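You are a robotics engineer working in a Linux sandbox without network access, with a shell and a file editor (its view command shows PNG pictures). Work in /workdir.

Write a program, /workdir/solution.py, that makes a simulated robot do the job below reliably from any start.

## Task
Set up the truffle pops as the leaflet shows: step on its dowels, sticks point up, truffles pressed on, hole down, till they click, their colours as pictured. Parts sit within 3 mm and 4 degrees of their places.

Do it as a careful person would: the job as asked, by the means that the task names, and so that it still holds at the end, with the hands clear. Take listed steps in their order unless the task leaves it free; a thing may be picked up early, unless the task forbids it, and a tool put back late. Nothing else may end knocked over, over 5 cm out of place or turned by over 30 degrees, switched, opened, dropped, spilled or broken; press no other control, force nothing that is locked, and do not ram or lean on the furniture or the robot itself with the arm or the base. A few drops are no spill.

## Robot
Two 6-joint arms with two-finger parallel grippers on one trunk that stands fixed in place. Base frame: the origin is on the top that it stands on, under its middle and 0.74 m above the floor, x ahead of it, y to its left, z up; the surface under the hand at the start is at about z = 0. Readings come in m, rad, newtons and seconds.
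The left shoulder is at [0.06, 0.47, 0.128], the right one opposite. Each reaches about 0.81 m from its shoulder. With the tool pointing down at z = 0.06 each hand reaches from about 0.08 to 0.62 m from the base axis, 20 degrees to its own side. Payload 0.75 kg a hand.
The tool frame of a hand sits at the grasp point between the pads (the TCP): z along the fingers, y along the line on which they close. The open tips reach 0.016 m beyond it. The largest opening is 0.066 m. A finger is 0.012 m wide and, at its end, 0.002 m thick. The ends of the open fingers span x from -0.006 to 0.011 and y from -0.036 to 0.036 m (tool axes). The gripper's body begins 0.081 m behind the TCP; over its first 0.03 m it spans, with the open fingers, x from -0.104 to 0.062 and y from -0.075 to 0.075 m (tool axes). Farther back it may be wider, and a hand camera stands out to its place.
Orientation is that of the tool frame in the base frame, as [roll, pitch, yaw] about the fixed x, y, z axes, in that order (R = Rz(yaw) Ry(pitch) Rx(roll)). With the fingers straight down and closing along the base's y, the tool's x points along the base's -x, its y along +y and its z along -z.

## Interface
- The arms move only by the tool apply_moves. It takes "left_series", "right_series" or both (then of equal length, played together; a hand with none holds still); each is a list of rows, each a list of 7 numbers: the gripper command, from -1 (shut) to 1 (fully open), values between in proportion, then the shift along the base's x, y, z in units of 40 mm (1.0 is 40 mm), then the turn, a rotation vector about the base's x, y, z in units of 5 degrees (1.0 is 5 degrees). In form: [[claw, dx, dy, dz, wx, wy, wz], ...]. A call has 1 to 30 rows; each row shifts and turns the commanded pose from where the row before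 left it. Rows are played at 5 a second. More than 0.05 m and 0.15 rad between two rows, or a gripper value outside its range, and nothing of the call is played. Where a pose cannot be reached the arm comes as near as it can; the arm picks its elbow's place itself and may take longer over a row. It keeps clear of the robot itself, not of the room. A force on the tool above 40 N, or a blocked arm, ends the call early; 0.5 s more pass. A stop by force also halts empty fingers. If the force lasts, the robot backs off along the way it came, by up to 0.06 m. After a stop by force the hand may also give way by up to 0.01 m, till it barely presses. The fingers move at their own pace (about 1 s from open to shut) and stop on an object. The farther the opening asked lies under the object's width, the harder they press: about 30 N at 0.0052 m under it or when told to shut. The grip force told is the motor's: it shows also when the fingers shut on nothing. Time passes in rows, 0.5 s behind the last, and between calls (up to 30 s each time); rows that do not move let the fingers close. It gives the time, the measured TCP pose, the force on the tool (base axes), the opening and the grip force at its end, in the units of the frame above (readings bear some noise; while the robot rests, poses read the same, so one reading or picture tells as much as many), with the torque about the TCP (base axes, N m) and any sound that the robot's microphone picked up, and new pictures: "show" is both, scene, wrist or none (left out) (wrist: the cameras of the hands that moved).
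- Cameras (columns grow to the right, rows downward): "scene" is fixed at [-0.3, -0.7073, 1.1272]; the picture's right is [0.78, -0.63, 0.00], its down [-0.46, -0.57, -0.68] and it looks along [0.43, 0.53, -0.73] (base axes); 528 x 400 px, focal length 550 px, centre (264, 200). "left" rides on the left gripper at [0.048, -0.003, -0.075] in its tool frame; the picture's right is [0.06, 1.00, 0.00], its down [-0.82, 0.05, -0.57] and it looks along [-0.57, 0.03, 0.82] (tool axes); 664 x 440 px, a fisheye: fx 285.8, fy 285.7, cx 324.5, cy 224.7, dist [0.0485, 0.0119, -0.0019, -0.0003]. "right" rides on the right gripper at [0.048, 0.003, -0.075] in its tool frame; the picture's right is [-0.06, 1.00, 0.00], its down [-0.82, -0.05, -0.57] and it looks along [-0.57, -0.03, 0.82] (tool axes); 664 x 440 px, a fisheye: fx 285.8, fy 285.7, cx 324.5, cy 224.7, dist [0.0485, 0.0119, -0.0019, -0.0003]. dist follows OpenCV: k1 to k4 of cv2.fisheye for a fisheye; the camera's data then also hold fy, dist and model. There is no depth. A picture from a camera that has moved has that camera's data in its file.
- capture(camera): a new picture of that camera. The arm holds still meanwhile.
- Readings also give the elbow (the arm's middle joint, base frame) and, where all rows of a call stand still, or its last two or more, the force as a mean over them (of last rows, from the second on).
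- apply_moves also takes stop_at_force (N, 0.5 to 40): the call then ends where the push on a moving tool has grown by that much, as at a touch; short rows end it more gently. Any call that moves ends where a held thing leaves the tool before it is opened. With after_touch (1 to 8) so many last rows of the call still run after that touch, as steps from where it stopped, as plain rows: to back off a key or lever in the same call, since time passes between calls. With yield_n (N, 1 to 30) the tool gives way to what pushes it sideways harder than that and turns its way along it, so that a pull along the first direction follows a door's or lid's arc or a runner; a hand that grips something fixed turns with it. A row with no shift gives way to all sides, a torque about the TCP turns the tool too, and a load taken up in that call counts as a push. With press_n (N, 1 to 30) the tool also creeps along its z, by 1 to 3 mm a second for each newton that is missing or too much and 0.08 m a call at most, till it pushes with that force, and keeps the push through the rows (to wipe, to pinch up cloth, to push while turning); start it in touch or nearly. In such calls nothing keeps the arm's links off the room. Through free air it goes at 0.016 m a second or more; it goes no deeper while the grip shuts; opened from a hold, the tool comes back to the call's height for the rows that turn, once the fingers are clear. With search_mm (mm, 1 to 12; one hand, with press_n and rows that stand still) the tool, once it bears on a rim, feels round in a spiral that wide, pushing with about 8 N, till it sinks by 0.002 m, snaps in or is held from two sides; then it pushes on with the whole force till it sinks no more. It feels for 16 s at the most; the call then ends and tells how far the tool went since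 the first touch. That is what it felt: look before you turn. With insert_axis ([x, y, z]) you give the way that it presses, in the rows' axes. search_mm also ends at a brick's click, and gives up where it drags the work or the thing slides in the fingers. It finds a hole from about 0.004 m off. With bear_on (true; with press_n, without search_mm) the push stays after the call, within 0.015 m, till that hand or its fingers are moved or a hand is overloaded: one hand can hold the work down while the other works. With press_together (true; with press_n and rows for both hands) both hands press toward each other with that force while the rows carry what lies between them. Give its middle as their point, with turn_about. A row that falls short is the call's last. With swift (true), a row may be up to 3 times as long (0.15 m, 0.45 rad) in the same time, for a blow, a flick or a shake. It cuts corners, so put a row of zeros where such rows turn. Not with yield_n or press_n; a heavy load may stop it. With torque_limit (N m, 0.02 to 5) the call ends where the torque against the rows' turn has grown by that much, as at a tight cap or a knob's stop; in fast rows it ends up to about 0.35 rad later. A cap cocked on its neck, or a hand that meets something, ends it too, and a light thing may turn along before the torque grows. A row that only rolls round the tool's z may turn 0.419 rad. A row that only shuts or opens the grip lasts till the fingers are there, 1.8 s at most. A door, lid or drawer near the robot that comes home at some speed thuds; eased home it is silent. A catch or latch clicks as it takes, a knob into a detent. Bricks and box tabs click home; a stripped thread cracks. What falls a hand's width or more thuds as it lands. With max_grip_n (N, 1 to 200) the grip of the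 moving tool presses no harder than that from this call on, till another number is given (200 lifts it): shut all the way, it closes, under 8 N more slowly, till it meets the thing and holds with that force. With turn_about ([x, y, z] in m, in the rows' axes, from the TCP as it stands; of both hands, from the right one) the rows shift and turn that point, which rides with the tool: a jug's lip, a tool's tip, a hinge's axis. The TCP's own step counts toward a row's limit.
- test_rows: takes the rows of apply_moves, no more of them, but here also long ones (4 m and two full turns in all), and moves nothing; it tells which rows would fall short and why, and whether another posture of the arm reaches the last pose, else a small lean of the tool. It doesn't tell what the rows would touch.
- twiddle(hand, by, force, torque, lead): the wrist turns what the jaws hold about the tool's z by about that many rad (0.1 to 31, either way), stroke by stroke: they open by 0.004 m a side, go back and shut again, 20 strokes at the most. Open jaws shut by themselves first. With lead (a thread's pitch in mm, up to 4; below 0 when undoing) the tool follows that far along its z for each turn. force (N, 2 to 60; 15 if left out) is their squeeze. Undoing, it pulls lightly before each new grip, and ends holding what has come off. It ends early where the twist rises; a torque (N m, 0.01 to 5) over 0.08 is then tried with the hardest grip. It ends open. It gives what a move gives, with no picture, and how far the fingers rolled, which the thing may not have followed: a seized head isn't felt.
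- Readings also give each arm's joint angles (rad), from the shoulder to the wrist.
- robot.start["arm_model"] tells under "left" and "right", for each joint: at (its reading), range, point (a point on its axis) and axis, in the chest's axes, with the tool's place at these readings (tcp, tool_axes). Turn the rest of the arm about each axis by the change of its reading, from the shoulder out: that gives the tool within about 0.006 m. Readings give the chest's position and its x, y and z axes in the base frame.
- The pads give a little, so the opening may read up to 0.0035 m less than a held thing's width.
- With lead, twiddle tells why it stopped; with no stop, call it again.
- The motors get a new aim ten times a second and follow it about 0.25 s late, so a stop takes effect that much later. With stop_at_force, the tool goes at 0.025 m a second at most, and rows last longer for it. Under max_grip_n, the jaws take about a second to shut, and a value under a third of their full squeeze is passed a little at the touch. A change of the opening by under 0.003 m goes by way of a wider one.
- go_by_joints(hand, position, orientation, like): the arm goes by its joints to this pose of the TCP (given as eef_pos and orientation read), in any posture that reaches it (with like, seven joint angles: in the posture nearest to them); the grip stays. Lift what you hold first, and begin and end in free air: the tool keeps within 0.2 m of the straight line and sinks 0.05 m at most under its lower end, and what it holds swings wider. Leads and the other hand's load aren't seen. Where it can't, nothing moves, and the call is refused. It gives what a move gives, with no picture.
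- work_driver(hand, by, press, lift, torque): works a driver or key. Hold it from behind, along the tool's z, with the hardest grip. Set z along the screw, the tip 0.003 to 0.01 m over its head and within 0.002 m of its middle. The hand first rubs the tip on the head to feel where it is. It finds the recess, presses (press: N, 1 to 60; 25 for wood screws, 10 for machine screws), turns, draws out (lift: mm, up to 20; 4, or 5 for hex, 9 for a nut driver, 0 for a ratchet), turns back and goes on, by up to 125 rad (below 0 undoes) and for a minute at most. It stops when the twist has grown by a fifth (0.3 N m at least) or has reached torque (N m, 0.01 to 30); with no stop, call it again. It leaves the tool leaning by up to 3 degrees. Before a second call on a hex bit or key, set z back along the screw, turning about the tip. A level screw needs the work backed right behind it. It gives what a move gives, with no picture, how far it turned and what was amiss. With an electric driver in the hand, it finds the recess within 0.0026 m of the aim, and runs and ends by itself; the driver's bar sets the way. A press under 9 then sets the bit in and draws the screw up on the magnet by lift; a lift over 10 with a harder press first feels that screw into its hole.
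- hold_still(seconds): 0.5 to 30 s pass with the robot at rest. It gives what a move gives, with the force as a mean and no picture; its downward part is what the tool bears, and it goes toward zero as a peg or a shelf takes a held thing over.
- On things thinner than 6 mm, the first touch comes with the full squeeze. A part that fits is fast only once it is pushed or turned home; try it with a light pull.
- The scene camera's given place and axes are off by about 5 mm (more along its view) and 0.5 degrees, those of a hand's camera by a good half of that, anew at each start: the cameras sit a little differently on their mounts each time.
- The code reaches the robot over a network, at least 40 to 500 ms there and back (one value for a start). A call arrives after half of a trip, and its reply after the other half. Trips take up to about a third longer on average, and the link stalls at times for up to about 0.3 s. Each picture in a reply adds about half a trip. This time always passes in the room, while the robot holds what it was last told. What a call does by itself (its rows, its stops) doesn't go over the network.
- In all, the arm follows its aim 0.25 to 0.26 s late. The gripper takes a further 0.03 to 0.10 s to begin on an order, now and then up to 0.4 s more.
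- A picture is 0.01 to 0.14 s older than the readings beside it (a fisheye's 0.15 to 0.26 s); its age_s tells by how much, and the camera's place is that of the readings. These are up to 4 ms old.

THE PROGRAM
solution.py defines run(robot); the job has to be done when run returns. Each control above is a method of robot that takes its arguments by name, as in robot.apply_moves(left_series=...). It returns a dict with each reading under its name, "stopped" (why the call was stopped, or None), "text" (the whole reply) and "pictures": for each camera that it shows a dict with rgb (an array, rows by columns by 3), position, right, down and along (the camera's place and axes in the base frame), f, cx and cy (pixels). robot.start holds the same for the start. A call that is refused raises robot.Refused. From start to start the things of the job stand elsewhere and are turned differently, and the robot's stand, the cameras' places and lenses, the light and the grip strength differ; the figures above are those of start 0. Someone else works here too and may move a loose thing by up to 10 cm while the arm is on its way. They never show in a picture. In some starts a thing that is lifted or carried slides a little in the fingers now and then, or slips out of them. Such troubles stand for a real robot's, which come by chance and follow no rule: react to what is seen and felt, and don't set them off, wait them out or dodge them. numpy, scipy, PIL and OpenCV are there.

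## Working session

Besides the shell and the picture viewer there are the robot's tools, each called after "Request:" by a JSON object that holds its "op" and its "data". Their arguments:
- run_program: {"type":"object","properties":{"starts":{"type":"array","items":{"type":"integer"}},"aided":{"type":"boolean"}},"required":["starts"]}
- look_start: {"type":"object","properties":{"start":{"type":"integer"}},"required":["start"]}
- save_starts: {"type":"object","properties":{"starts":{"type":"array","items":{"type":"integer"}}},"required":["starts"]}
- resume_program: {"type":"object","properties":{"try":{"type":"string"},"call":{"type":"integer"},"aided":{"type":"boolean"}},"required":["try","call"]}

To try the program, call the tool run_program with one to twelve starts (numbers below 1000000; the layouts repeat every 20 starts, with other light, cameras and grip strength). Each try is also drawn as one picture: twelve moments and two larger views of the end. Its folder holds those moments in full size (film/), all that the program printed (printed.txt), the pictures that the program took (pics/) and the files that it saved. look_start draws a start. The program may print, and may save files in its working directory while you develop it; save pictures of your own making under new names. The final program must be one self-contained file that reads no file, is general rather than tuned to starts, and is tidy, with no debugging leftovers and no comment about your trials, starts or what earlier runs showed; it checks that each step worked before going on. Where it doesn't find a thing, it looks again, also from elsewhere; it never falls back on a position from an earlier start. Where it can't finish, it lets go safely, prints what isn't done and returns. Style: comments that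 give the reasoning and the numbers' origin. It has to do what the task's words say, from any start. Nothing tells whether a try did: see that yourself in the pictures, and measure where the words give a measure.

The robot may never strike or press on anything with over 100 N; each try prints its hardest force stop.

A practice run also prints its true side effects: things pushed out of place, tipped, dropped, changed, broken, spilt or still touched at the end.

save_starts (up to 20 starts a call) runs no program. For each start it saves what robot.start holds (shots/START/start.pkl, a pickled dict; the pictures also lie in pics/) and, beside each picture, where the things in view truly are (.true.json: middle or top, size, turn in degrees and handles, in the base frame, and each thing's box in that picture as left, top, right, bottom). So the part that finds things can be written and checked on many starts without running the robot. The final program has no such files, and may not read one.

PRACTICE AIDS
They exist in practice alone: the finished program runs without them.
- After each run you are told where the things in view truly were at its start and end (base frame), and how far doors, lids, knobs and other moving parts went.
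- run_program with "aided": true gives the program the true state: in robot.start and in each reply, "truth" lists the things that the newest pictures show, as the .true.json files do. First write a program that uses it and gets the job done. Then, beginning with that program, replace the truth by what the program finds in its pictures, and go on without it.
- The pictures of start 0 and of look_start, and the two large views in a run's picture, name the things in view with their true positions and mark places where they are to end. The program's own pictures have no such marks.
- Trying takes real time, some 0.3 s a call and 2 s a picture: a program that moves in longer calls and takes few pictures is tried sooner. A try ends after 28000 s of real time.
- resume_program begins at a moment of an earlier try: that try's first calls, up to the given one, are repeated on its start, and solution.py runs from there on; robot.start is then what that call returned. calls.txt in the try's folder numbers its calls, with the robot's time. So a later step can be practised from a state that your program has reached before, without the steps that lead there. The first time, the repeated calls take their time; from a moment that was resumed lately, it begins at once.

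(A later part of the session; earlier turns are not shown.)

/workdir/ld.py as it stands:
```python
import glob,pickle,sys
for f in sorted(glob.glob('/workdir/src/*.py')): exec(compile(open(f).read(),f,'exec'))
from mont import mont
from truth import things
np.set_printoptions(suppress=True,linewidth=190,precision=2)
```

```bash
cd /workdir && cat src/70_bench.py src/80_handling.py
```

```text
# ---------------------------------------------------------------------------
# The bench: what lies where, looking for it, and getting about
# ---------------------------------------------------------------------------

ALL_ROUND = np.arange(0, 360, 15) * DEG
NO_WAY = (-np.inf, None)
SPOTS = grid((0.14, 7), (0.3, 15), (0, 0)) + [0.31, 0, BOARD_Z]  # where a truffle might be laid down


class Truffle:
    def __init__(self, middle, flavour, hole=-UP):
        self.middle, self.flavour, self.hole = middle, flavour, hole
        self.misses = 0


class Bench:
    def __init__(self, robot):
        self.robot = robot
        chest = robot.start["chest position"]
        self.belief = Belief({hand: Chain(robot.start["arm_model"][hand], chest) for hand in HANDS})
        self.arms = [Arm(robot, hand, self.belief) for hand in HANDS]
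        self.blocks = self.belief.blocks
        self.step_on = False
        self.filled = {"holder": set(range(len(SLOTS))), "stand": set()}  # holes that have a stick
        self.topped = set()  # places that have a truffle
        self.truffles = []  # those that lie loose
        self.flavours, self.panel = None, np.array([0.52, 0, 0.06])  # the leaflet, near till it is read
        self.flat = np.zeros(len(SPOTS), bool)

    def other(self, arm):
        return self.arms[arm is self.arms[0]]

    def carrier(self, kind):
        return next((arm for arm in self.arms if arm.load and arm.load.kind == kind), None)

    def socket(self, name, index):
        """The pose of a stick that stands in this hole."""
        return self.blocks[name] @ pose(HOLES[name][index] - UP * DEPTH[name])

    def pop(self, place):
        """The pose of the truffle at this place: the point reaches 1 mm past its middle."""
        return self.socket("stand", place) @ pose(UP * (STICK_LENGTH - 0.001))

    def shape(self, name):
        return {"stand": stand_shape(self.step_on, self.carrier("step"), self.filled["stand"]),
                "step": step_shape, "holder": holder_shape(self.filled["holder"])}[name]

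    # -- getting about ------------------------------------------------------

    def obstacles(self, but=()):
        """All that a hand must miss, leaving out what it is about to touch."""
        found = {name: block_beads(frame, SIZE[name]) for name, frame in self.blocks.items()}
        if self.step_on:
            found["step"] = block_beads(self.blocks["stand"] @ STEP_SEAT, SIZE["step"])
        for name in self.filled.keys() & self.blocks.keys():
            for index in self.filled[name]:
                found[name, index] = stick_beads(self.socket(name, index))
        for place in self.topped:
            found["pop", place] = beads(self.pop(place)[:3, 3], TRUFFLE_RADIUS + 0.002)
        for truffle in self.truffles:
            found[truffle] = beads(truffle.middle, TRUFFLE_RADIUS + 0.001)
        sheet = grid((0, 0), (0.22, 11), (0.14, 7)) + [0, 0.16, 0.08]  # the panel is its lower right corner
        found["leaflet"] = beads(self.panel + sheet + np.outer(0.005 + 0.3 * sheet[:, 2], X), 0.01)
        found["trunk"] = beads(np.outer(np.arange(0, 0.32, 0.02), UP), 0.05)
        return np.concatenate([balls for key, balls in found.items() if key not in but])

    @staticmethod
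    def lifted(arm, frame, z):
        """The pose raised to at least z, and drawn toward the shoulder if that is out of reach."""
        frame = at_height(frame, max(z, frame[2, 3]))
        wrist = arm.chain.to_wrist(frame)
        room = np.sqrt((arm.chain.upper + arm.chain.fore - 0.008) ** 2 - wrist[2] ** 2)
        return pose(level(heading(wrist)) * min(0, room - norm(wrist[:2]))) @ frame

    def travel(self, arm, target, look=False):
        """Rise, cross and come down, at the least height that clears everything by 2 cm."""
        other, boxes = self.other(arm), hand_boxes(arm.opening)
        if arm.load:
            boxes = np.concatenate([boxes, arm.load.boxes()])
        low, high = np.split(hand_boxes(other.opening), 2, axis=1)
        other_hand = carry(other.tool, low + (high - low) * (0.5 + grid(*[(0.5, 1)] * 3)))
        obstacles = np.concatenate([self.obstacles(), beads(other_hand, 0.012)])
        start, routes = arm.tool, []
        for z in np.arange(min(start[2, 3], target[2, 3], 0.26), 0.29, 0.02):
            crossing = arm.chain.swing(self.lifted(arm, start, z), self.lifted(arm, target, z))
            # A truffle, 5 cm high at most, may lie anywhere by now.
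            gap = min(min(clearance(frame, boxes, obstacles), lowest(frame, boxes) - 0.04) for frame in crossing)
            routes.append((gap - 0.02 * z, z, crossing))
            if gap > 0.02:
                break
        z, crossing = max(routes, key=lambda route: route[0])[1:]
        if max(r[0] for r in routes) < 0.005: say('   tight travel', mm(max(r[0] for r in routes) + 0.02 * z))  #DEV
        rise, fall = ([self.lifted(arm, frame, h) for h in np.arange(frame[2, 3], z, 0.03)] for frame in (start, target))
        arm.go(*rise[1:], *crossing[::3], crossing[-1], *fall[:0:-1], target, look=look)

    def park(self, arm):
        rest = pose([0.30, arm.side * 0.42, 0.23], tool_axes(-arm.side * 12 * DEG, 10 * DEG))
        if norm(rest[:3, 3] - arm.tool[:3, 3]) > 0.03:
            self.travel(arm, rest)

    def best_turn(self, arm, frame, hold, opening, obstacles, turns=ALL_ROUND, watching=None):
        """How to turn a thing about the z of its pose `frame`, if the tool has it at `hold`.

        Gives the merit and the turn. Merit is the hand's gap to the obstacles, up to 12 mm, less
        a little for a stretched, leaning or twisted arm and for a poor view of the block that it
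        is `watching`.
        """
        boxes, best = hand_boxes(opening), NO_WAY
        obstacles = obstacles[norm(obstacles[:, :2] - frame[:2, 3], axis=1) < 0.24]
        for by in turns:
            tool = frame @ spun(by) @ inv(hold)
            spare = min(arm.chain.spare(tool), arm.chain.spare(raised(tool, 0.06)))
            if spare <= 0:
                continue
            merit = 0.2 * min(spare, 0.02) - 0.002 * abs(arm.chain.joints(tool)[5]) - 0.006 * angle(tool[:3, 2], -UP)
            if watching:
                marks = carry(self.blocks[watching], grid((0.5, 3), (0.5, 1), (0, 0)) * SIZE[watching])
                pixels = arm.view.project(carry(inv(tool @ arm.mount), marks))
                merit -= 0.015 * max(0, 0.45 - np.mean(arm.view.shows(pixels) & (pixels[:, 1] < 190)))
            if merit + 0.012 > best[0]:
                gap = min(clearance(raised(tool, h), boxes, obstacles) for h in (0, 0.015, 0.035, 0.06))
                gap = min(gap, lowest(tool, boxes[boxes[:, 1, 2] < -0.025]) - BOARD_Z - 0.008)  # over the tray's rim
                if gap > 0.001 and merit + min(gap, 0.012) > best[0]:
                    best = merit + min(gap, 0.012), spun(by)
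        return best

    # -- looking --------------------------------------------------------------

    def viewpoint(self, arm, point, height, lean=0, swing=0):
        """A pose whose camera, `height` above `point`, sees it just above the fingertips.

        The hand is swung about the vertical, and tipped toward the point till that is in reach.
        """
        outward = heading(point - arm.chain.shoulder)
        for tip in np.arange(0, 64, 4) * DEG:
            axes = turn(level(outward - np.pi / 2) * tip) @ tool_axes(outward + arm.side * swing * DEG, lean * DEG)
            sight = axes @ [-np.sin(12 * DEG), 0, np.cos(12 * DEG)]
            tool = pose(point + sight * height / sight[2] - axes @ arm.mount[:3, 3], axes)
            if arm.chain.spare(tool) > 0.005:
                return tool
        raise Setback(f"the {arm.hand} hand can't look at {point.round(2)}")

    def peer(self, arm, point, height, lean=0, swing=0):
        """Look at a point from above, from higher up if something stands in the hand's way."""
        self.park(self.other(arm))
        for height in np.arange(height, height + 0.16, 0.03):
            tool = self.viewpoint(arm, point, height, lean, swing)
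            if clearance(tool, hand_boxes(arm.opening), self.obstacles()) > 0.02:
                break
        self.travel(arm, tool, look=True)

    def free_arm(self, point):
        """The empty hand that is nearest to a point, opened so that its fingers hide little."""
        arm = min(self.arms, key=lambda arm: (arm.load is not None, norm(point - arm.chain.shoulder)))
        arm.set_grip(WIDEST)
        return arm

    def fit(self, arm, name):
        """A block fitted to the arm's newest picture, and how many spots on it show bare board."""
        fit = self.belief.fit(arm, arm.view, name, self.shape(name))
        top = grid((1, 10), (1, 3), (0, 0)) * (SIZE[name] / 2 - 0.003)
        fit.bare = arm.view.grey(arm.view.project(carry(fit.pose, top))).sum()
        return fit

    def sight(self, arm, name, least=0):
        """Learn from the arm's newest picture where a block is. False if it isn't there."""
        fit = self.fit(arm, name)
        good = fit.edge_count >= least and fit.surprise < 7 and fit.bare < 7
        if not good or fit.bare > 2: say('   sight', name, good, 'bare', fit.bare, 'edges', fit.edge_count, 'surprise', round(fit.surprise, 1)); note('sight', arm.view, name=name, T=fit.pose)  #DEV
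        if good:
            self.belief.learn(fit)
            arm.view.frame = arm.camera
        return good

    def rough(self, view, name):
        """Begin anew with a block where a picture shows it, facing as it did before."""
        frame = find_block(view, name, self.blocks.get("stand") if name == "step" else None)
        if frame is not None:
            backward = frame[:3, 0] @ self.blocks.get(name, frame)[:3, 0] < 0
            self.belief.place(name, frame @ spun(np.pi * backward))
        return frame is not None

    def recognise(self, arm, name):
        """Find a block afresh in the arm's newest picture.

        A neighbour of its colour may draw the rough find along its length, so shifts are tried
        too. The holes tell the bare stand's front.
        """
        def likeness(frame):
            self.blocks[name] = frame
            fit = self.fit(arm, name)
            return fit.edge_count + 50 * fit.hole_count - 20 * fit.bare - 5 * fit.surprise

        if not self.rough(arm.view, name):
            return False
        turns = (0, np.pi) if name == "stand" and not self.step_on else (0,)
        self.blocks[name] = max([self.blocks[name] @ pose(X * shift) @ spun(by)
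                                 for shift in (0, 0.02, -0.02, 0.045, -0.045) for by in turns], key=likeness)
        if name != "holder" and not self.step_on and self.fit(arm, name).hole_count < 4:
            return False
        return self.sight(arm, name, least=250)

    def sweep(self):
        """Look down on the whole bench, strip by strip; yields the arm after each picture."""
        for arm in self.arms[::-1]:
            if arm.load is None:
                self.park(self.other(arm))
                arm.set_grip(WIDEST)
                for x, y in ((0.16, 0.1), (0.29, 0.1), (0.42, 0.14), (0.44, 0.38), (0.33, 0.38), (0.21, 0.32)):
                    azimuth = -arm.side * (0 if x > 0.25 or y < 0.2 else 20) * DEG
                    self.travel(arm, pose([x, arm.side * y, 0.23], tool_axes(azimuth, 2 * DEG)), look=True)
                    yield arm

    def locate(self, name):
        """Find a block: where it was last, where the scene camera shows it, then everywhere."""
        def seen_closely():
            for _ in range(3):
                middle, length = self.blocks[name][:3, 3], self.blocks[name][:3, 0]
                arm = self.free_arm(middle)
                # The picture is wide and low, so the block should lie across it.
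                across = (heading(length) - heading(middle - arm.chain.shoulder)) % np.pi - np.pi / 2
                self.peer(arm, middle, 0.24, swing=arm.side * np.clip(across / DEG, -70, 70))
                found = self.recognise(arm, name)
                if norm(self.blocks[name][:3, 3] - middle) < 0.04:
                    return found
            return False

        if name in self.blocks and seen_closely():
            return
        if self.rough(self.scene(), name) and seen_closely():
            return
        if not any(self.rough(arm.view, name) and seen_closely() for arm in self.sweep()):
            raise Setback(f"the {name} isn't to be seen")

    def scene(self):
        for arm in self.arms:
            self.park(arm)
        return View(self.robot.capture(camera="scene")["pictures"]["scene"])

    def note_truffles(self, view):
        """Bring the list of loose truffles up to date with a picture."""
        def steep(point):
            return angle(point - view.frame[:3, 3], -UP) < 50 * DEG

        patch = grid((0.008, 1), (0.008, 1), (0, 0))
        self.truffles = [truffle for truffle in self.truffles
                         if not (steep(truffle.middle) and view.grey(view.pixels(truffle.middle + patch)).all())]
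        for middle, ball in find_truffles(view):
            on_block = any(np.all(np.abs(carry(inv(frame), middle)[:2]) < SIZE[name][:2] / 2 + 0.005)
                           for name, frame in self.blocks.items())
            if steep(middle) and middle[0] < self.panel[0] + 0.02 and not on_block:
                known = [t for t in self.truffles if t.flavour == ball.flavour and norm((t.middle - middle)[:2]) < 0.028]
                if known:
                    known[0].middle = middle
                else:
                    self.truffles.append(Truffle(middle, ball.flavour))

    def note_all(self, view):
        """Take from an overhead picture the truffles, the flat free spots and the leaflet."""
        self.note_truffles(view)
        pixels = view.pixels(SPOTS[:, None] + grid((0.03, 3), (0.03, 3), (0, 0)))
        smooth = sample(ndimage.maximum_filter(view.roughness(), 11), pixels) < 0.025
        self.flat |= np.all(view.grey(pixels) & smooth, axis=1)
        self.flavours, self.panel = read_leaflet(view) or (self.flavours, self.panel)

    def survey(self):
        """Find the blocks, learn both arms' errors on the stand, and read the leaflet."""
        for arm in self.arms:
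            mounted = arm.find_mount(View(self.robot.start["pictures"][arm.hand]))
            self.park(arm)
            if not arm.find_mount(arm.look()) and not mounted:
                raise Setback(f"the {arm.hand} camera doesn't show its fingers")
        scene = self.scene()
        for name in SIZE:
            self.rough(scene, name)
        for name in ("holder", "stand", "step"):
            self.locate(name)
        for arm in self.arms:
            for height, lean, swing in ((0.2, 0, 70), (0.15, 25, 30), (0.17, 10, -35)):
                self.peer(arm, self.blocks["stand"][:3, 3], height, lean, swing)
                self.sight(arm, "stand", least=150) or self.recognise(arm, "stand")
                self.note_truffles(arm.view)
        for arm in self.sweep():
            self.note_all(arm.view)
            if self.flavours and len(self.truffles) >= len(PLACES):
                break
        if not self.flavours:
            raise Setback("the leaflet couldn't be read")


# ---------------------------------------------------------------------------
# Taking things up and fitting them, by eye
# ---------------------------------------------------------------------------


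class Handling(Bench):
    def watch(self, arm, name):
        """Follow a block in the arm's newest picture; it may have been nudged meanwhile."""
        if not self.sight(arm, name):
            self.belief.touched(name, 3)
            if not self.sight(arm, name):
                raise Setback(f"the {name} isn't where it was")

    def check_load(self, arm, buried=0.0):
        """Measure in the newest picture how the load sits in the fingers: it may have slid."""
        load = arm.load
        if not load.fills(arm.opening):
            raise Setback(f"the {arm.hand} hand has no proper hold of the {load.kind}")
        frame = inv(arm.mount) @ load.frame
        if load.kind == "step":
            frame = Fit(arm.view, step_shape, frame, np.diag(np.square([0.004, 0.0005, 0.004, 0.01, 0.05, 0.01])), 25).pose
        elif load.kind == "stick":
            swing = (0, 0) if buried else (0.25, 30)
            for ranges in ((swing, (0, 0), (0.02, 20)), ((0.012, 3), (0.012, 3), (0.0015, 3))):
                pivot = carry(inv(arm.mount @ frame), UP * Load.GRIP["stick"][1])[2]
                frame = Stick(arm.view, frame, pivot, ranges, buried, shaded=True).pose
        else:
            ball = max((Ball(arm.view, frame[:3, 3], reach) for reach in (12, 45)), key=lambda ball: ball.cover)
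            if ball.cover < 0.4:
                raise Setback("the truffle isn't to be seen in the fingers")
            frame[:3, 3] = ball.middle
        d = nudge_of(inv(load.frame) @ arm.mount @ frame)  #DEV
        if norm(d[:3]) > .0012 or norm(d[3:]) > .02: say('   load moved', mm(d[:3]), (d[3:] / DEG).round(1)); note('load', arm.view, kind=load.kind, T=frame, T0=inv(arm.mount) @ load.frame)  #DEV
        load.frame = arm.mount @ frame

    def pick(self, arm, kind, frame, way, follow):
        """Grip a thing that has the pose `frame`, with the tool at `frame @ way`.

        `follow()` gives the thing's pose anew from the newest picture.
        """
        self.park(self.other(arm))
        arm.set_grip(Load.OPENING[kind])
        self.travel(arm, raised(frame @ way, 0.06), look=True)
        frame = follow()
        arm.go(raised(frame @ way, 0.04), raised(frame @ way, 0.01), pace=0.012, look=True)
        frame = follow()
        for _ in range(3):
            arm.go(frame @ way, pace=0.006, look=True, free=False)
            frame = follow()
            miss = inv(arm.tool) @ frame @ way
            if np.all(np.abs(miss[:3, 3]) < [0.002, 0.0015, 0.0025]):
                break
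        arm.set_grip(0, look=True)
        say('   grip', kind, 'tries', _ + 1, 'miss', mm(miss[:3, 3]), 'opening', arm.opening)  #DEV
        if not Load(kind, frame).fills(arm.opening):
            raise Setback(f"the {arm.hand} hand missed the {kind}")
        arm.load = Load(kind, inv(way))
        frame = follow()
        arm.load.frame = inv(arm.tool) @ frame

    def lift(self, arm, slowly):
        """Raise the load, slowly over the way that it is still in its hole."""
        start = arm.tool
        arm.go(raised(start, slowly), pace=0.005, free=False)
        arm.go(self.lifted(arm, start, start[2, 3] + 0.06), pace=0.015, look=True)
        if arm.load.kind != "stick":  # which doesn't show against the wooden holder
            self.check_load(arm)

    def hover(self, arm, seat, height):
        """Bring the load over the pose `seat()` on the stand, and see that all is as it was."""
        self.park(self.other(arm))
        target = raised(seat(), height) @ inv(arm.load.frame)
        self.travel(arm, self.lifted(arm, target, 0), look=True)
        self.belief.touched("stand", 0.5)
        self.watch(arm, "stand")
        self.check_load(arm)

    def height_over(self, arm, seat, buried):
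        """After a move in touch with the stand: how far the load still is above its seat."""
        self.belief.touched("stand")
        self.watch(arm, "stand")
        self.check_load(arm, buried)
        d = nudge_of(inv(seat()) @ arm.tool @ arm.load.frame); say('   over', mm(d[:3]), (d[3:] / DEG).round(1), arm.force, tl(arm))  #DEV
        return (inv(seat()) @ arm.tool @ arm.load.frame)[2, 3]

    def thread(self, arm, seat, entry):
        """Lower the load till hole and peg have engaged; they meet `entry` above `seat()`.

        One camera judges least well how far ahead a thing is, so further goes vary that. Gives
        the way that is left to the seat.
        """
        for ahead in (0, 0, 0.0015, -0.0015, 0.003, -0.003):
            shift = pose(level(heading(-arm.tool[:3, 0])) * ahead + UP * 0.006)
            for trust, tolerance in zip((0.85, 0.6, 0.5, 0.5, 0.5, 0.5), np.geomspace(0.0005, 0.0015, 6)):
                arm.come_down(shift @ seat() @ pose(UP * entry) @ inv(arm.load.frame), trust)
                self.watch(arm, "stand")
                self.check_load(arm)
                miss = (arm.tool @ arm.load.frame)[:3, 3] - carry(shift @ seat(), UP * entry)
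                say('     settle', mm(miss))  #DEV
                if norm(miss[:2]) < tolerance:
                    break
            note('thread', arm.view, kind=arm.load.kind, T=arm.tool @ arm.load.frame, seat=seat())  #DEV
            arm.sink(0.014 + max(miss[2], -0.01))
            height = self.height_over(arm, seat, entry)
            if height < entry - 0.004:
                return height
            say('   MISSED', arm.load.kind, ahead)  #DEV
            arm.go(raised(arm.tool, 0.01), pace=0.004, look=True, free=False)
            self.belief.touched("stand")
            self.check_load(arm)
        raise Setback(f"the {arm.load.kind} doesn't engage")

    def push_home(self, arm, seat, entry):
        """Thread the load and lower it to its seat. Each mm aimed beyond presses with about 1 N."""
        arm.sink(max(self.thread(arm, seat, entry), 0) + 0.0025)
        for beyond, tolerance in ((0.003, 0.002), (0.006, 0.003)):
            if self.height_over(arm, seat, entry) < tolerance:
                return
            arm.go(raised(seat(), -beyond) @ inv(arm.load.frame), pace=0.003, look=True, free=False)
        if self.height_over(arm, seat, entry) > 0.003:
            raise Setback(f"the {arm.load.kind} doesn't go right down")

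    def let_go(self, arm):
        """Open without jerking the load, rise clear of it and take a picture."""
        kind, arm.load = arm.load.kind, None
        arm.ease()
        arm.set_grip(Load.OPENING[kind])
        start = arm.tool
        arm.go(raised(start, 0.035), self.lifted(arm, start, start[2, 3] + 0.06), pace=0.012, look=True)
```

```bash
cd /workdir && cat src/90_job.py dev.py
```

```text
# ---------------------------------------------------------------------------
# The job, in the leaflet's order
# ---------------------------------------------------------------------------


def best_of(plans, failure):
    """The plan with the highest merit, without that first item."""
    best = max(plans, key=lambda plan: plan[0], default=NO_WAY)
    if best[0] == -np.inf:
        raise Setback(failure)
    say('   merit', mm(best[0]))  #DEV
    return best[1:]


class Job(Handling):
    def __init__(self, robot):
        super().__init__(robot)
        self.surveyed = self.upset = self.checked = False

    @staticmethod
    def due(done):
        """The places that come next: the step's row is finished before the lower one."""
        missing = [place for place in range(len(PLACES)) if place not in done]
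        return [place for place in missing if place // 4 == missing[0] // 4]

    # -- the step -------------------------------------------------------------

    def turn_for_step(self, arm, hold):
        return self.best_turn(arm, self.blocks["stand"] @ STEP_SEAT, hold, Load.OPENING["step"],
                              self.obstacles(but=["step"]), (0, np.pi))

    def plan_step(self):
        plans, obstacles = [], self.obstacles(but=["step"])
        for arm, lean, aside in itertools.product(self.arms, (10, 0, 20, 30, 40, -15), (0, 0.012, -0.012, 0.024, -0.024)):
            hold = Load.hold("step", lean) @ pose(X * aside)
            merit, spin = self.best_turn(arm, self.blocks["step"], hold, Load.OPENING["step"], obstacles, (0, np.pi))
            plans.append((merit + self.turn_for_step(arm, hold)[0] - 0.3 * abs(aside), arm, spin, hold))
        return best_of(plans, "no hand can bring the step to the stand")

    def fit_step(self):
        arm = self.carrier("step")
        if arm is None:
            arm, spin, hold = self.plan_step()

            def follow():
                self.watch(arm, "step")
                self.belief.touched("step", 0.5)
                return self.blocks["step"]

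            self.pick(arm, "step", self.blocks["step"], spin @ inv(hold), follow)
            del self.blocks["step"]
            self.lift(arm, 0.01)
        spin, = best_of([self.turn_for_step(arm, arm.load.frame)], "the dowels are out of reach")

        def seat():
            return self.blocks["stand"] @ STEP_SEAT @ spin

        self.hover(arm, seat, 0.07)
        arm.go(raised(seat(), DOWEL_HEIGHT + 0.02) @ inv(arm.load.frame), pace=0.012)
        self.push_home(arm, seat, DOWEL_HEIGHT)
        self.let_go(arm)
        self.step_on = True
        self.belief.touched("stand", 2)
        self.watch(arm, "stand")

    # -- the sticks -----------------------------------------------------------

    def turn_for_stick(self, arm, hole, hold):
        return self.best_turn(arm, self.socket(*hole), hold, Load.OPENING["stick"],
                              self.obstacles(but=[hole]), watching=hole[0])

    def plan_stick(self):
        """Which hand takes which stick, and for which place; those far from the holder first.

        Where no hand reaches both the holder and a place, a stick is moved on to it from
        another hole of its row. A steep lean, which sees less well, comes last.
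        """
        holder = self.blocks["holder"][:3, 3]
        feeder = min(self.arms, key=lambda arm: norm(holder - arm.chain.shoulder))

        def far(place):
            return norm(self.pop(place)[:3, 3] - feeder.chain.shoulder)

        places = sorted(self.due(self.filled["stand"]), key=far, reverse=True)
        slots = [("holder", slot) for slot in sorted(self.filled["holder"])]
        for leans, place, moving_on in itertools.product(((5, 15, 25, 35), (43, 50)), places, (False, True)):
            sources = slots
            if moving_on:
                sources = [("stand", p) for p in self.filled["stand"] if p // 4 == place // 4 and far(p) < far(place)]
            plans = []
            for arm, lean in itertools.product(self.arms, leans):
                hold = Load.hold("stick", lean)
                planting = self.turn_for_stick(arm, ("stand", place), hold)[0]
                for source in sources[:2] + sources[2:][-2:] if planting > -np.inf else ():
                    merit, spin = self.turn_for_stick(arm, source, hold)
                    if spin is not None:
                        plans.append((merit + planting, arm, source, spin @ inv(hold), place))
            if plans:
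                return best_of(plans, "")
        raise Setback("no stick can be brought to the stand")

    def take_stick(self):
        arm, (name, index), way, place = self.plan_stick()
        say('STICK', arm.hand, name, index, '->', place, 'lean', round(angle(way[:3, 2], -UP) / DEG))  #DEV

        def follow():
            self.watch(arm, name)
            say('     socket', tr('stick', carry(self.socket(name, index), UP * .05)))  #DEV
            return self.socket(name, index)

        self.pick(arm, "stick", self.socket(name, index), way, follow)
        self.filled[name].discard(index)
        # The fingers have drawn it into the plane between them; its point shows how it leans there.
        foot, along = arm.load.frame[:3, 3] * [1, 0, 1], arm.load.frame[:3, 2] * [1, 0, 1]
        guess = inv(arm.mount) @ pose(foot, axes_along(unit(along)))
        ranges = (0.05, 20), (0.012, 3), (0, 0)
        arm.load.frame = arm.mount @ Stick(arm.view, guess, DEPTH[name] / 2, ranges, DEPTH[name], shaded=True).pose
        say('   leans', (turn_of((inv(arm.mount @ guess) @ arm.load.frame)[:3, :3]) / DEG).round(1), tl(arm))  #DEV
        self.lift(arm, DEPTH[name] + 0.004)
        self.belief.touched(name)
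        return arm, [place]

    def plant_stick(self):
        arm, places = self.carrier("stick"), self.due(self.filled["stand"])
        if arm is None:
            arm, places = self.take_stick()
        spin, place = best_of([(*self.turn_for_stick(arm, ("stand", place), arm.load.frame), place) for place in places],
                              "the stick can't be brought to a hole")

        def seat():
            return self.socket("stand", place) @ spin

        self.hover(arm, seat, DEPTH["stand"] + 0.05)
        arm.go(raised(seat(), DEPTH["stand"] + 0.015) @ inv(arm.load.frame), pace=0.012)
        self.push_home(arm, seat, DEPTH["stand"])
        self.filled["stand"].add(place)
        self.let_go(arm)
        self.belief.touched("stand")
        self.watch(arm, "stand")
        self.point_of(arm, place)

    def point_of(self, arm, place):
        """How far the point of a stick, which leans in its loose hole, is off its place."""
        socket = inv(arm.view.frame) @ self.socket("stand", place)
        stick = Stick(arm.view, socket, DEPTH["stand"] / 2, ((0.07, 20), (0.07, 20), (0, 0)), DEPTH["stand"])
        offset = carry(inv(socket) @ stick.pose, UP * STICK_LENGTH) - UP * STICK_LENGTH
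        say('   point', place, mm(offset), round(stick.sides, 2), round(stick.point, 2), tr('stick', carry(arm.view.frame @ stick.pose, UP * .05))); note('point', arm.view, T=stick.pose, T0=socket)  #DEV
        if stick.sides < 0.12:
            raise Setback(f"no stick is seen upright at place {place + 1}")
        return offset

    # -- the truffles ---------------------------------------------------------

    def turn_for_pop(self, arm, place, hold):
        """The hand may lean so far only as its camera still sees the point from the side."""
        hole = -hold[:3, 2]
        if angle(hole, UP) > 34 * DEG or hole[0] < -0.1:
            return NO_WAY
        return self.best_turn(arm, self.pop(place), hold, Load.OPENING["truffle"],
                              self.obstacles(but=[("stand", place)]), watching="stand")

    @staticmethod
    def downward(hole, share=1.0):
        """The tool direction nearest to a held truffle's hole that can face the board."""
        lean = share * np.clip(np.arctan2(hole[0], hole[2]), -36 * DEG, 46 * DEG)
        return unit(np.array([np.sin(lean), share * np.clip(hole[1], -0.2, 0.2), np.cos(lean)]))

    def plan_truffle(self, arms, truffle, place, rims=()):
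        """The grip that brings a truffle on its stick at once, or else rights it furthest."""
        obstacles = np.concatenate([self.obstacles(but=[truffle]), beads(rims, 0)])
        groups = [ALL_ROUND]
        if 30 * DEG < angle(truffle.hole, -UP) < 160 * DEG:  # it can only be swung about the closing line
            groups = [[heading(truffle.hole) + by] for by in ALL_ROUND if abs(np.sin(by)) < 0.8]
        plans = []
        for arm, lean, turns in itertools.product(arms, (-36, -25, -10, 5, 12, 20, 28, 38, 46), groups):
            hold = Load.hold("truffle", lean)
            merit, spin = self.best_turn(arm, pose(truffle.middle), hold, Load.OPENING["truffle"], obstacles, turns)
            if spin is not None:
                way = spin @ inv(hold)
                hole = way[:3, :3].T @ truffle.hole
                onward = self.turn_for_pop(arm, place, pose(hold[:3, 3], axes_along(-hole)))[0]
                plans.append((merit + max(onward, -0.02 - 0.03 * angle(hole, self.downward(hole))), arm, way))
        return best_of(plans, f"no hand can take the {truffle.flavour} truffle")

    @staticmethod
    def rims_near(arm, truffle):
        """Points on the tray's rim or the board's edge beside a truffle, at fingertip height."""
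        view = arm.view
        points = truffle.middle + grid((0.04, 16), (0.04, 16), (0, 0)) - UP * 0.007
        rays, middle = (inv(arm.tool)[:3, :3] @ (p - view.frame[:3, 3]).T for p in (points, truffle.middle))
        clear = angle(rays.T, middle) > 1.25 * TRUFFLE_RADIUS / norm(middle)
        clear &= -rays[0] < 0.4 * rays[2]  # short of the fingertips
        pixels = view.pixels(points)
        return points[clear & view.shows(pixels, 8) & (sample(view.roughness(), pixels) > 0.035)] - UP * 0.005

    def find_truffle(self, place):
        """A loose truffle of the place's flavour, looked for all over the bench if none is known."""
        looks = self.sweep()
        while True:
            fitting = [truffle for truffle in self.truffles if truffle.flavour == self.flavours[place]]
            if fitting:
                return min(fitting, key=lambda truffle: (truffle.misses, -truffle.middle[1]))
            arm = next(looks, None)
            if arm is None:
                raise Setback(f"no {self.flavours[place]} truffle is to be seen")
            self.note_all(arm.view)

    def take_truffle(self, place):
        truffle = self.find_truffle(place)
        truffle.misses += 1
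        arm, _ = self.plan_truffle(self.arms, truffle, place)
        arm.set_grip(Load.OPENING["truffle"])
        self.peer(arm, truffle.middle, 0.18)
        self.note_truffles(arm.view)

        def follow():
            ball = Ball(arm.view, carry(inv(arm.view.frame), truffle.middle), 25)
            if ball.cover < 0.4 or ball.flavour != truffle.flavour:
                raise Setback(f"the {truffle.flavour} truffle isn't where it was")
            truffle.middle, hole = carry(arm.view.frame, ball.middle), ball.hole(arm.view)
            if hole is not None:
                truffle.hole = arm.view.frame[:3, :3] @ hole
            say('     ball', mm(truffle.middle), round(norm(ball.middle), 3), round(ball.cover, 2), 'dark', round(ball.darkness, 2), 'tilt', round(angle(truffle.hole, -UP) / DEG), tr('truffle', truffle.middle))  #DEV
            return pose(truffle.middle)

        follow()
        note('rims', arm.view, middle=truffle.middle, rims=self.rims_near(arm, truffle))  #DEV
        _, way = self.plan_truffle([arm], truffle, place, self.rims_near(arm, truffle))
        say('TRUFFLE', arm.hand, truffle.flavour, '->', place, 'lean', round(np.arctan2(-way[2, 0], -way[2, 2]) / DEG))  #DEV
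        self.pick(arm, "truffle", pose(truffle.middle), way, follow)
        self.truffles = [other for other in self.truffles if other is not truffle]
        arm.load.frame[:3, :3] = axes_along(arm.tool[:3, :3].T @ -truffle.hole)
        arm.load.flavour = truffle.flavour
        lay = arm.tool @ arm.load.frame
        self.lift(arm, 0.01)
        if arm.load.frame[2, 3] > 0.010:  # it has slid to the fingertips: better grip it anew
            self.set_down(arm, lay)

    def find_hole(self, arm):
        """Show the held truffle to the other hand's camera: its underside, then its flanks.

        The hands meet midway between the shoulders, above the finished pops. If the hole
        doesn't show, a finger covers it. Gives whether it was seen.
        """
        other, side, load = self.other(arm), arm.side, arm.load
        meeting, axes = np.array([0.32, 0.05 * side, 0.26]), tool_axes(side * 90 * DEG, 55 * DEG)
        outlook = pose(meeting + [0, -0.165 * side, -0.035] - axes @ other.mount[:3, 3], axes)
        self.park(other)
        other.set_grip(WIDEST)
        for lean, spin in ((70, 0), (25, 0), (25, 180)):
            shown = pose(meeting, tool_axes(-side * 85 * DEG, lean * DEG)) @ spun(spin * DEG)
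            if lean == 70:
                self.travel(arm, shown, look=True)
                self.travel(other, outlook, look=True)
            else:
                arm.go(*arm.chain.swing(arm.tool, shown)[1:], look=True)
                other.look()
            self.check_load(arm)
            for eye in (other, arm):
                ball = Ball(eye.view, (inv(eye.camera) @ arm.tool @ load.frame)[:3, 3], 30)
                hole = ball.hole(eye.view) if ball.cover > 0.4 else None
                say('   hole', eye.hand, spin, round(ball.cover, 2), getattr(ball, 'darkness', None), tl(arm)); note('hole', eye.view, middle=(arm.tool @ load.frame)[:3, 3])  #DEV
                if hole is not None:
                    hole = (inv(arm.tool) @ eye.camera)[:3, :3] @ hole
                    say('   hole off', (turn_of(turn_between(-load.frame[:3, 2], hole)) / DEG).round(1), 'tilt', round(angle(arm.tool[:3, :3] @ hole, -UP) / DEG))  #DEV
                    load.frame[:3, :3] = axes_along(-hole)
                    return True
        load.frame[:3, :3] = axes_along(Y * np.copysign(1, load.frame[1, 2]))
        return False

    def plan_rest(self, arm, place):
        """A flat free spot for a held truffle, handy for the arm that is to take it from there."""
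        hole, obstacles = -arm.load.frame[:3, 2], self.obstacles()
        taker = arm
        if angle(hole, self.downward(hole)) < 20 * DEG:
            taker = max(self.arms, key=lambda arm: max(
                self.turn_for_pop(arm, place, Load.hold("truffle", lean))[0] for lean in (12, 28)))
        spots = SPOTS[self.flat] + UP * 0.015
        room = KDTree(obstacles[:, :2]).query(spots[:, :2])[0]
        awkward = np.abs(norm(spots - taker.chain.shoulder, axis=1) - 0.4) + 0.3 * np.abs(spots[:, 1])
        order = [i for i in np.argsort(awkward - 3 * np.minimum(room, 0.09)) if room[i] > 0.045]
        for share, spot in itertools.product((1.0, 0.7, 0.3), spots[order]):
            hold = pose(arm.load.frame[:3, 3], axes_along(-self.downward(hole, share)))
            merit, spin = self.best_turn(arm, pose(spot), hold, Load.OPENING["truffle"], obstacles)
            if merit > 0:
                return pose(spot) @ spin @ inv(hold) @ arm.load.frame
        raise Setback("there is no room to lay the truffle down")

    def lay_down(self, arm, place):
        """Lay a held truffle down with its hole as low as can be, to be gripped anew."""
        rest, load = self.plan_rest(arm, place), arm.load
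        say('LAY', mm(rest[:3, 3]), 'tilt', round(angle(rest[:3, 2], UP) / DEG))  #DEV
        self.park(self.other(arm))
        self.travel(arm, raised(rest, 0.05) @ inv(load.frame), look=True)
        self.check_load(arm)
        self.set_down(arm, rest)

    def set_down(self, arm, rest):
        """Lower a truffle till it sinks no more, be it on tray, board or counter, and let go."""
        load = arm.load
        arm.go(raised(rest, 0.018) @ inv(load.frame), pace=0.012)
        arm.sink(0.008, look=False)
        for _ in range(10):
            before = arm.reading[2, 3]
            arm.sink(0.004, look=False)
            if before - arm.reading[2, 3] < 0.0015 and (arm.tool @ load.frame)[2, 3] < rest[2, 3] + 0.008:
                break
        lying = arm.tool @ load.frame
        say('   laid', mm(lying[:3, 3]), arm.force, tl(arm))  #DEV
        self.truffles.append(Truffle(lying[:3, 3], load.flavour, -lying[:3, 2]))
        self.truffles[-1].misses = -1  # it is the one to go on with
        self.let_go(arm)
        say('   lies', tr('truffle', lying[:3, 3]))  #DEV

    def press(self, arm, place, spin):
        """Set the held truffle on the point of a stick and press it till it clicks."""
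        def seat(offset=(0, 0, 0)):
            return self.pop(place) @ pose(offset) @ spin

        self.hover(arm, seat, 0.06)
        point, clicks = self.point_of(arm, place), arm.clicks
        arm.go(raised(seat(point), 0.03) @ inv(arm.load.frame), pace=0.012)
        arm.sink(max(self.thread(arm, lambda: seat(point), TRUFFLE_RADIUS), 0) + 0.003)
        self.height_over(arm, seat, 0)
        # It clicks under a light push once it is square on the stick; if it isn't, rock it.
        for beyond, rock in ((0.005, 0), (0.004, 6), (0.004, -6), (0.004, 12), (0.004, -12), (0.009, 0)):
            if arm.clicks > clicks:
                break
            hold = arm.load.frame.copy()
            hold[:3, :3] = turn(Y * rock * DEG) @ hold[:3, :3]
            arm.go(raised(seat(), -beyond) @ inv(hold), pace=0.003, look=True, free=False)
            self.height_over(arm, seat, 0)
        if arm.clicks == clicks:
            raise Setback("the truffle doesn't click")
        self.topped.add(place)
        self.let_go(arm)
        self.belief.touched("stand")
        self.watch(arm, "stand")
        say('   POP', place, tr('truffle', self.pop(place)[:3, 3]))  #DEV

    def top_stick(self):
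        place = max(self.due(self.topped), key=lambda place: self.pop(place)[1, 3])
        arm = self.carrier("truffle")
        if arm is None:
            self.take_truffle(place)
            return
        spin = self.turn_for_pop(arm, place, arm.load.frame)[1] if self.find_hole(arm) else None
        if spin is None or arm.load.flavour != self.flavours[place]:
            self.lay_down(arm, place)
        else:
            self.press(arm, place, spin)

    # -- from start to end ------------------------------------------------------

    def recover(self):
        """After a setback: get the hands clear and look afresh at what is still needed."""
        for arm in self.arms:
            arm.ease()
            if arm.load and not arm.load.fills(arm.opening):
                arm.load = None
            if arm.load is None and arm.grip < -0.9:
                arm.set_grip(arm.opening + 0.014)
            if arm.tool[2, 3] < 0.19:
                arm.go(raised(arm.tool, 0.03), pace=0.005, free=False)
                arm.go(self.lifted(arm, arm.tool, 0.21), pace=0.02)
        if self.surveyed:
            self.locate("stand")
            if not self.step_on and not self.carrier("step"):
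                self.locate("step")
            elif self.filled["holder"]:
                self.locate("holder")
        self.upset = False

    def advance(self):
        if self.upset:
            self.recover()
        elif not self.surveyed:
            self.survey()
            self.surveyed = True
            say('SURVEY', self.flavours, self.panel, len(self.truffles), self.flat.sum(), tr('stand', self.blocks['stand'][:3, 3]))  #DEV
        elif not self.step_on:
            self.fit_step()
        elif self.due(self.filled["stand"]):
            self.plant_stick()
        elif self.due(self.topped):
            self.top_stick()
        else:
            for arm in self.arms:
                self.park(arm)
            self.checked = True


def run(robot):
    robot = begin(robot)  #DEV
    job, setbacks = Job(robot), 0
    job = resumed(job)  #DEV
    for _ in range(120):
        if ckpt(job): break  #DEV
        try:
            job.advance()
        except Setback as setback:
            print(f"Setback: {setback}.")
            say('SETBACK', setback)  #DEV
            job.upset, setbacks = True, setbacks + 1
        if job.checked or setbacks > 5:
            break
    say('END', job.checked, job.filled, job.topped, 'cpu', time.process_time())  #DEV
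# ---- dev hooks ----
import pickle, time, os, sys, traceback
cv2.setNumThreads(1)
np.set_printoptions(suppress=True, linewidth=200, precision=3)
mm = lambda v: (np.asarray(v) * 1000).round(1)
class DevRobot:
    def __init__(s, robot):
        s.r = robot; s.start = robot.start; s.Refused = robot.Refused; s.n = 0; s.t = 0; s.truth = {}; s.last = robot.start; s.pics = []
    def __getattr__(s, name):
        def f(**kw):
            r = getattr(s.r, name)(**kw); s.n += 1; s.t = r.get('t', s.t); s.last = r
            if 'truth' in r: s.truth = r['truth']
            for c, p in (r.get('pictures') or {}).items():
                p['id'] = f'{s.n:04d}_{c}'; os.makedirs('im', exist_ok=True)
                cv2.imwrite(f'im/{p["id"]}.jpg', np.asarray(p['rgb'])[..., ::-1], [cv2.IMWRITE_JPEG_QUALITY, 97, cv2.IMWRITE_JPEG_SAMPLING_FACTOR, cv2.IMWRITE_JPEG_SAMPLING_FACTOR_444])
            x = [l for l in r['text'].split('\n') if not l.startswith(('left_', 'right_', 'chest', 't:', 'taken', 'left joints', 'right joints', 'truth'))]
            if x: say('   >>', ' | '.join(x)[:260])
            return r
        return f
DR = None
LOGF = None
def say(*a):
    global LOGF
    if LOGF is None: LOGF = open('log.txt', 'w')
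    print(f'[{DR.n} {DR.t:.0f}]', *a, file=LOGF, flush=True)
def tr(name, near):
    c = [t for t in DR.truth if name in t['name']]
    if not c: return None
    t = min(c, key=lambda t: norm(t['centre'] - near))
    return f"TRUE d{mm(t['centre'] - near)} z{t['centre'][2]} yaw{t['yaw']} tilt{t['tilt']}" if norm(t['centre'] - near) < .03 else None
def note(tag, view, **kw):
    with open('notes.pkl', 'ab') as f: pickle.dump(dict(tag=tag, id=view.id, frame=view.frame, cast=view.cast, lens=view.lens, **kw), f)
_vi = View.__init__
def _v(s, p, *a): _vi(s, p, *a); s.id = p.get('id'); s.lens = {k: v for k, v in p.items() if k != 'rgb'}
View.__init__ = _v
_bf = Belief.fit
def _f(s, arm, view, name, shape):
    F = _bf(s, arm, view, name, shape)
    say(f'      fit {arm.hand[0]} {name} e{F.edge_count} h{F.hole_count} s{F.surprise:.1f}', mm(F.change[:3]), (F.change[3:] / DEG).round(1))
    return F
Belief.fit = _f
def tl(arm):
    l = arm.load; return tr(l.kind, carry(arm.tool @ l.frame, UP * {'step': -.015, 'stick': .05, 'truffle': 0}[l.kind]))
RESUME = None; STOP = lambda job: False
class P_(pickle.Pickler):
    def persistent_id(s, o):
        if isinstance(o, DevRobot): return 'robot'
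        if isinstance(o, type) and globals().get(o.__name__) is o and o.__module__ == Arm.__module__: return 'c' + o.__name__
class U_(pickle.Unpickler):
    def persistent_load(s, i): return DR if i == 'robot' else None if i == 'none' else globals()[i[1:]]
View.__getstate__ = lambda s: {k: s.__dict__[k] for k in ('focal', 'centre', 'dist', 'size', 'frame')}
def ckpt(job):
    os.makedirs('ck', exist_ok=True)
    with open(f'ck/{DR.n}.pkl', 'wb') as f: P_(f).dump((job, DR.n))
    return STOP(job)
def begin(robot):
    global DR
    DR = DevRobot(robot)
    if RESUME: Job.__init__ = lambda s, r: None
    return DR
def resumed(job):
    if RESUME: job, DR.n = U_(open('/workdir/runs/' + RESUME, 'rb')).load()
    return job
```

```bash
cd /workdir && cat lg.sh; ./lg.sh 013_start7 70 135 | cut -c1-220 | head -120
```

```text
#!/bin/bash
# lg.sh run from to
awk -v a=$2 -v b=$3 '{n=substr($1,2)+0} n>=a && n<=b' runs/$1/log.txt | grep -v "${4:- fit }" | cut -c1-150 | sed 's/  */ /g'
[70 170] socket TRUE d[-2.4 2.4 -0.4] z0.07 yaw-90.0 tilt0
[71 171] socket TRUE d[-2.6 2.3 -0.4] z0.07 yaw-90.0 tilt0
[72 173] grip stick tries 2 miss [-0.4 1.5 -0.2] opening 0.0035
[72 173] socket TRUE d[-3.5 1.3 -0.3] z0.07 yaw-90.0 tilt0
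[72 173] leans [0. 2.7 0. ] TRUE d[-3.5 3.4 -0.3] z0.07 yaw-90.0 tilt0
[74 176] merit 10.7
[75 182] load moved [2.9 0.3 0.1] [ 0.2 -2.2 0. ]
[77 185] settle [-0.7 0.2 7. ]
[78 187] settle [-0.5 1.5 -5.9]
[79 189] load moved [-1.3 0. -0.5] [0. 1. 0.]
[79 189] settle [0.4 1.9 0.2]
[80 191] load moved [1.3 0.3 0.5] [ 0.2 -1. 0. ]
[80 191] settle [ 0.9 -2.5 -1.7]
[81 193] settle [-0.7 -1.4 5.4]
[82 195] settle [-0.2 1.3 -5.4]
[83 196] over [ 0.2 0.1 15.8] [ 0.2 0.1 -0.2] [ 2.3 -17.3 2.1] TRUE d[ 0.2 2.6 -1.5] z0.116 yaw-109.0 tilt1
[83 196] MISSED stick 0
[85 200] settle [ 0.4 -2.1 0.5]
[86 202] settle [-0.8 2. 1.1]
[87 204] settle [-1.1 1.4 -3.5]
[88 206] load moved [1.3 0.3 0.5] [ 0.2 -1. 0. ]
[88 206] settle [ 1.6 -0.1 0.5]
[89 208] settle [-0.6 1.3 1. ]
[90 210] load moved [ 1.3 -0. 0. ] [ 0. -1. -0.]
[90 210] settle [ 2.2 -2.2 -2.4]
[91 211] over [ 3.2 1.4 17.5] [-0.6 -1.7 0.1] [ 0.8 -15. 3.9] TRUE d[-0.9 2.5 0.9] z0.12 yaw-108.0 tilt2
[91 211] MISSED stick 0
[93 215] settle [-0.6 -1.4 3.4]
[94 217] load moved [-2.2 0. 0. ] [ 0. 1.7 -0. ]
[94 217] settle [ 0.6 3.6 -2.6]
[95 218] load moved [1.9 0. 0. ] [ 0. -1.4 -0. ]
[95 218] settle [ 0.4 -1.9 0.2]
[96 220] settle [-0.7 -0.9 6.8]
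[97 222] settle [-1.4 0.1 -2.8]
[98 224] settle [-0.2 0.9 -3.1]
[99 226] over [ 0.8 0.4 16. ] [ 0.3 -0.1 0.2] [ 1.6 -14.4 4.1] TRUE d[-0.3 1.4 0.3] z0.118 yaw-107.0 tilt1
[99 226] MISSED stick 0.0015
[101 230] load moved [-1.9 -0.3 0. ] [-0.2 1.4 0. ]
[101 230] settle [0.8 2.8 0.2]
[102 231] load moved [1.6 0.6 0. ] [ 0.5 -1.2 0. ]
[102 231] settle [ 1.5 -1.8 -0.5]
[103 233] settle [-0.4 -2.6 4.6]
[104 235] settle [-0.3 1.5 -2.6]
[105 237] settle [ 0.2 1.2 -0.1]
[106 239] settle [ 0.1 0.4 -0.5]
[107 241] over [-0.2 0.5 16. ] [ 0. -0.7 0.1] [ 2.2 -13.9 1.1] TRUE d[-0.5 1.8 -0.3] z0.117 yaw-107.0 tilt2
[107 241] MISSED stick -0.0015
[109 244] load moved [ 1.3 -0. 0.5] [ 0. -1. 0.]
[109 244] settle [ 0.9 -2.1 4.4]
[110 246] load moved [-1.6 -0. -0.5] [0. 1.2 0. ]
[110 246] settle [-1.7 2.6 -6.2]
[111 248] load moved [1.9 0. 0. ] [ 0. -1.4 0. ]
[111 248] settle [ 0.4 -2.5 -0.6]
[112 250] settle [-0.3 -1. -0.7]
[113 252] settle [-0.1 0.4 -0.5]
[114 254] over [ 3. 0.2 16.9] [-0.2 -0.8 0.1] [ 2. -16. 4.8] TRUE d[-0.9 1.9 0.5] z0.119 yaw-107.0 tilt1
[114 254] MISSED stick 0.003
[116 258] load moved [-1.6 -0. -0.5] [-0. 1.2 -0. ]
[116 258] settle [0.3 2.7 1.8]
[117 260] settle [-0.5 -1.7 -0.7]
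[118 261] settle [1. 1.1 0.3]
[119 263] load moved [ 1.3 -0. 0. ] [ 0. -1. 0.]
[119 263] settle [-1.2 -1.2 -0.4]
[120 265] settle [0.4 0.1 0.9]
[121 267] over [-2.6 0.7 17.5] [-0. -0.6 0.1] [ 2.8 -15. 5.5] TRUE d[-0.1 1.6 0.8] z0.12 yaw-106.0 tilt2
[121 267] MISSED stick -0.003
[122 269] SETBACK the stick doesn't engage
[130 289] merit 12.2
[132 301] load moved [ 1.6 -0.3 0. ] [-0.2 -1.2 -0. ]
[134 304] load moved [-1.3 0. -0.5] [0. 1. 0.]
[134 304] settle [-0.1 0.9 -1.7]
[135 306] load moved [1.3 0. 0.5] [ 0. -1. -0.]
[135 306] settle [-0.1 -1.2 0.7]
```

```bash
cd /workdir && cat vt.py; cat vs.py; cat sk.py; cat nv.py; cat sub.py
```

```text
from nv import *
O=[]
for a in sys.argv[1:]:
  run,i=a.split(':')
  for n in notes(run):
    if int(n['id'][:4])!=int(i):continue
    v=V(n);im=v.raw[...,::-1].copy()
    def dots(p,c):
        for q in np.reshape(p,(-1,2)):cv2.circle(im,tuple(q.round().astype(int).tolist()),1,c,-1)
    L=np.outer(np.linspace(.018,.1,6),UP)
    if n['tag']=='point':dots(v.project(carry(n['T0'],L)),(0,255,0));dots(v.project(carry(n['T'],L)),(0,0,255))
    if n['tag']=='thread':dots(v.pixels(carry(n['seat'],L-UP*(.099 if n['kind']=='truffle' else 0))),(0,255,0))
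    if n['tag']=='sight':im=draw(v,n['T'],{'stand':stand_shape(1,0,()),'step':step_shape,'holder':holder_shape(())}[n['name']],1)
    if n['tag']=='rims':dots(v.pixels(n['rims']),(0,0,255));dots(v.pixels(n['middle']),(0,255,0))
    if n['tag']=='hole':
        c=v.pixels(n['middle']);im=crop(v,c,44,5)
    cv2.putText(im,run[-7:]+' '+n['id']+' '+n['tag'],(3,14),0,.5,(0,255,255));O.append(im);break
rows=[O[i:i+3] for i in range(0,len(O),3)];rows=[np.hstack(r) for r in rows];W=max(r.shape[1] for r in rows)
cv2.imwrite('v/m.png',np.vstack([np.pad(r,((0,0),(0,W-r.shape[1]),(0,0))) for r in rows]))
from nv import *
O=[]
for a in sys.argv[1:]:
  run,i,p=a.split(':')
  for n in notes(run):
    if int(n['id'][:4])==int(i) and n['tag']=='point':
        v=V(n);T=n['T0']@pose(UP*.018-PLACES[int(p)]);k=3
        im=cv2.resize(v.raw[...,::-1],None,fx=k,fy=k,interpolation=cv2.INTER_CUBIC)
        for q in v.project(v.edges('blue')[0]):cv2.circle(im,tuple((q*k+1).round().astype(int).tolist()),0,(0,255,255),-1)
        for q in v.project(v.holes()):cv2.circle(im,tuple((q*k+1).round().astype(int).tolist()),4,(0,255,0),1)
        O.append(draw(v,T,stand_shape(1,0,range(8)),k,im)[:700,600:1500])
cv2.imwrite('v/m.png',np.hstack(O))
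from nv import *
import time,os,re
O=[]
for s in (0,1,2,3,7,9,10,14):
    run=f'013_start{s}';N=notes(run);j=load(run+'/ck/'+sorted(os.listdir('runs/'+run+'/ck'))[1]);last=None;log=open(f'runs/{run}/log.txt').read();o=[]
    for n in N:
        if n['tag']=='hole':last=n
        if n['tag']=='thread' and n['kind']=='truffle':
            hand=n['id'][5:];a=j.arms[hand=='right'];k=int(last['id'][:4])
            while not os.path.exists(f'runs/{run}/im/{k:04d}_{hand}.jpg'):k-=1
            S=[]
            for i in (f'{k:04d}_{hand}',n['id']):
                v=V({**n,'id':i});g=carry(inv(n['frame']),n['T'][:3,3]);b=max((Ball(v,g,r) for r in(12,45)),key=lambda b:b.cover);S.append(Skin(v,b.middle))
            t=time.time();R=S[0].turn_to(S[1]);t=time.time()-t
            tilt=re.search(r'\[%d \d+\] +over.*'%(int(n['id'][:4])+1),log);tilt=re.findall(r'tilt(\d+)',tilt[0]) if tilt else 0
            o.append(f"{n['id'][:4]}{(b.flavour or '?')[0]} {S[0].match:.2f} "+(str((a.mount[:3,:3]@turn_of(R)/DEG).round().astype(int).tolist()) if R is not None else 'None')+f"/{(tilt or '?')[0]}")
            if len(o)<4:O.append(np.vstack([x.flecks for x in S]))
    print(s,' | '.join(o),round(t,2))
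cv2.imwrite('v/m.png',np.hstack(O[:18])*120+128)
from ld import *
def notes(run):
    f=open(f'runs/{run}/notes.pkl','rb');N=[]
    try:
        while 1:N.append(pickle.load(f))
    except EOFError:pass
    for n in N:n['run']=run
    return N
def V(n):
    s=int(n['run'].split('start')[1]);cam=n['id'].split('_')[1]
    p=dict(n.get('lens') or pickle.load(open(f'shots/{s}/start.pkl','rb'))['pictures'][cam]);p['rgb']=cv2.imread(f"runs/{n['run']}/im/{n['id']}.jpg")[...,::-1]
    v=View(p,n.get('cast'));v.frame=n['frame'];return v
def crop(v,c,r=50,k=4,marks=(),im=None):
    im=v.raw[...,::-1] if im is None else im
    M=np.array([[k,0,k*(r-c[0])],[0,k,k*(r-c[1])]],float);o=cv2.warpAffine(np.ascontiguousarray(im),M,(int(2*r*k),int(2*r*k)),flags=cv2.INTER_CUBIC)
    for p,col in marks:
        for q in np.reshape(p,(-1,2)):cv2.circle(o,tuple((M@np.r_[q,1]).round().astype(int).tolist()),1,col,-1)
    return o
class U_(pickle.Unpickler):
    def persistent_load(s, i): return None if i in('robot','none') else G[i[1:]]
import ld;G=ld.__dict__;G['say']=print;G['mm']=mm=lambda v:(np.asarray(v)*1000).round(1);G['note']=G['tr']=G['tl']=lambda *a,**k:None
def load(p):return U_(open('runs/'+p,'rb')).load()[0]
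def draw(v,frame,shape,k=2,im=None,col=(0,0,255)):
    if im is None: im=cv2.resize(v.raw[...,::-1],None,fx=k,fy=k,interpolation=cv2.INTER_CUBIC)
    ol,h=shape(inv(frame)[:3,3]);P=[s[0]+t*(s[1]-s[0]) for S in ol.values() for s in S for t in np.linspace(0,1,int(norm(s[1]-s[0])/.004)+2)]+list(h)
    for p in v.project(carry(frame,P)):cv2.circle(im,(int(round(p[0]*k+(k-1)/2)),int(round(p[1]*k+(k-1)/2))),1,col,-1)
    return im
def sub(f,a,b):
    s=open(f).read();assert s.count(a)==1,(f,a,s.count(a));open(f,'w').write(s.replace(a,b))
def span(f,a,b,new):
    s=open(f).read();assert s.count(a)==1,(f,a,s.count(a));i=s.index(a);j=s.index(b,i+len(a)) if b else len(s);open(f,'w').write(s[:i]+new+s[j:])
```

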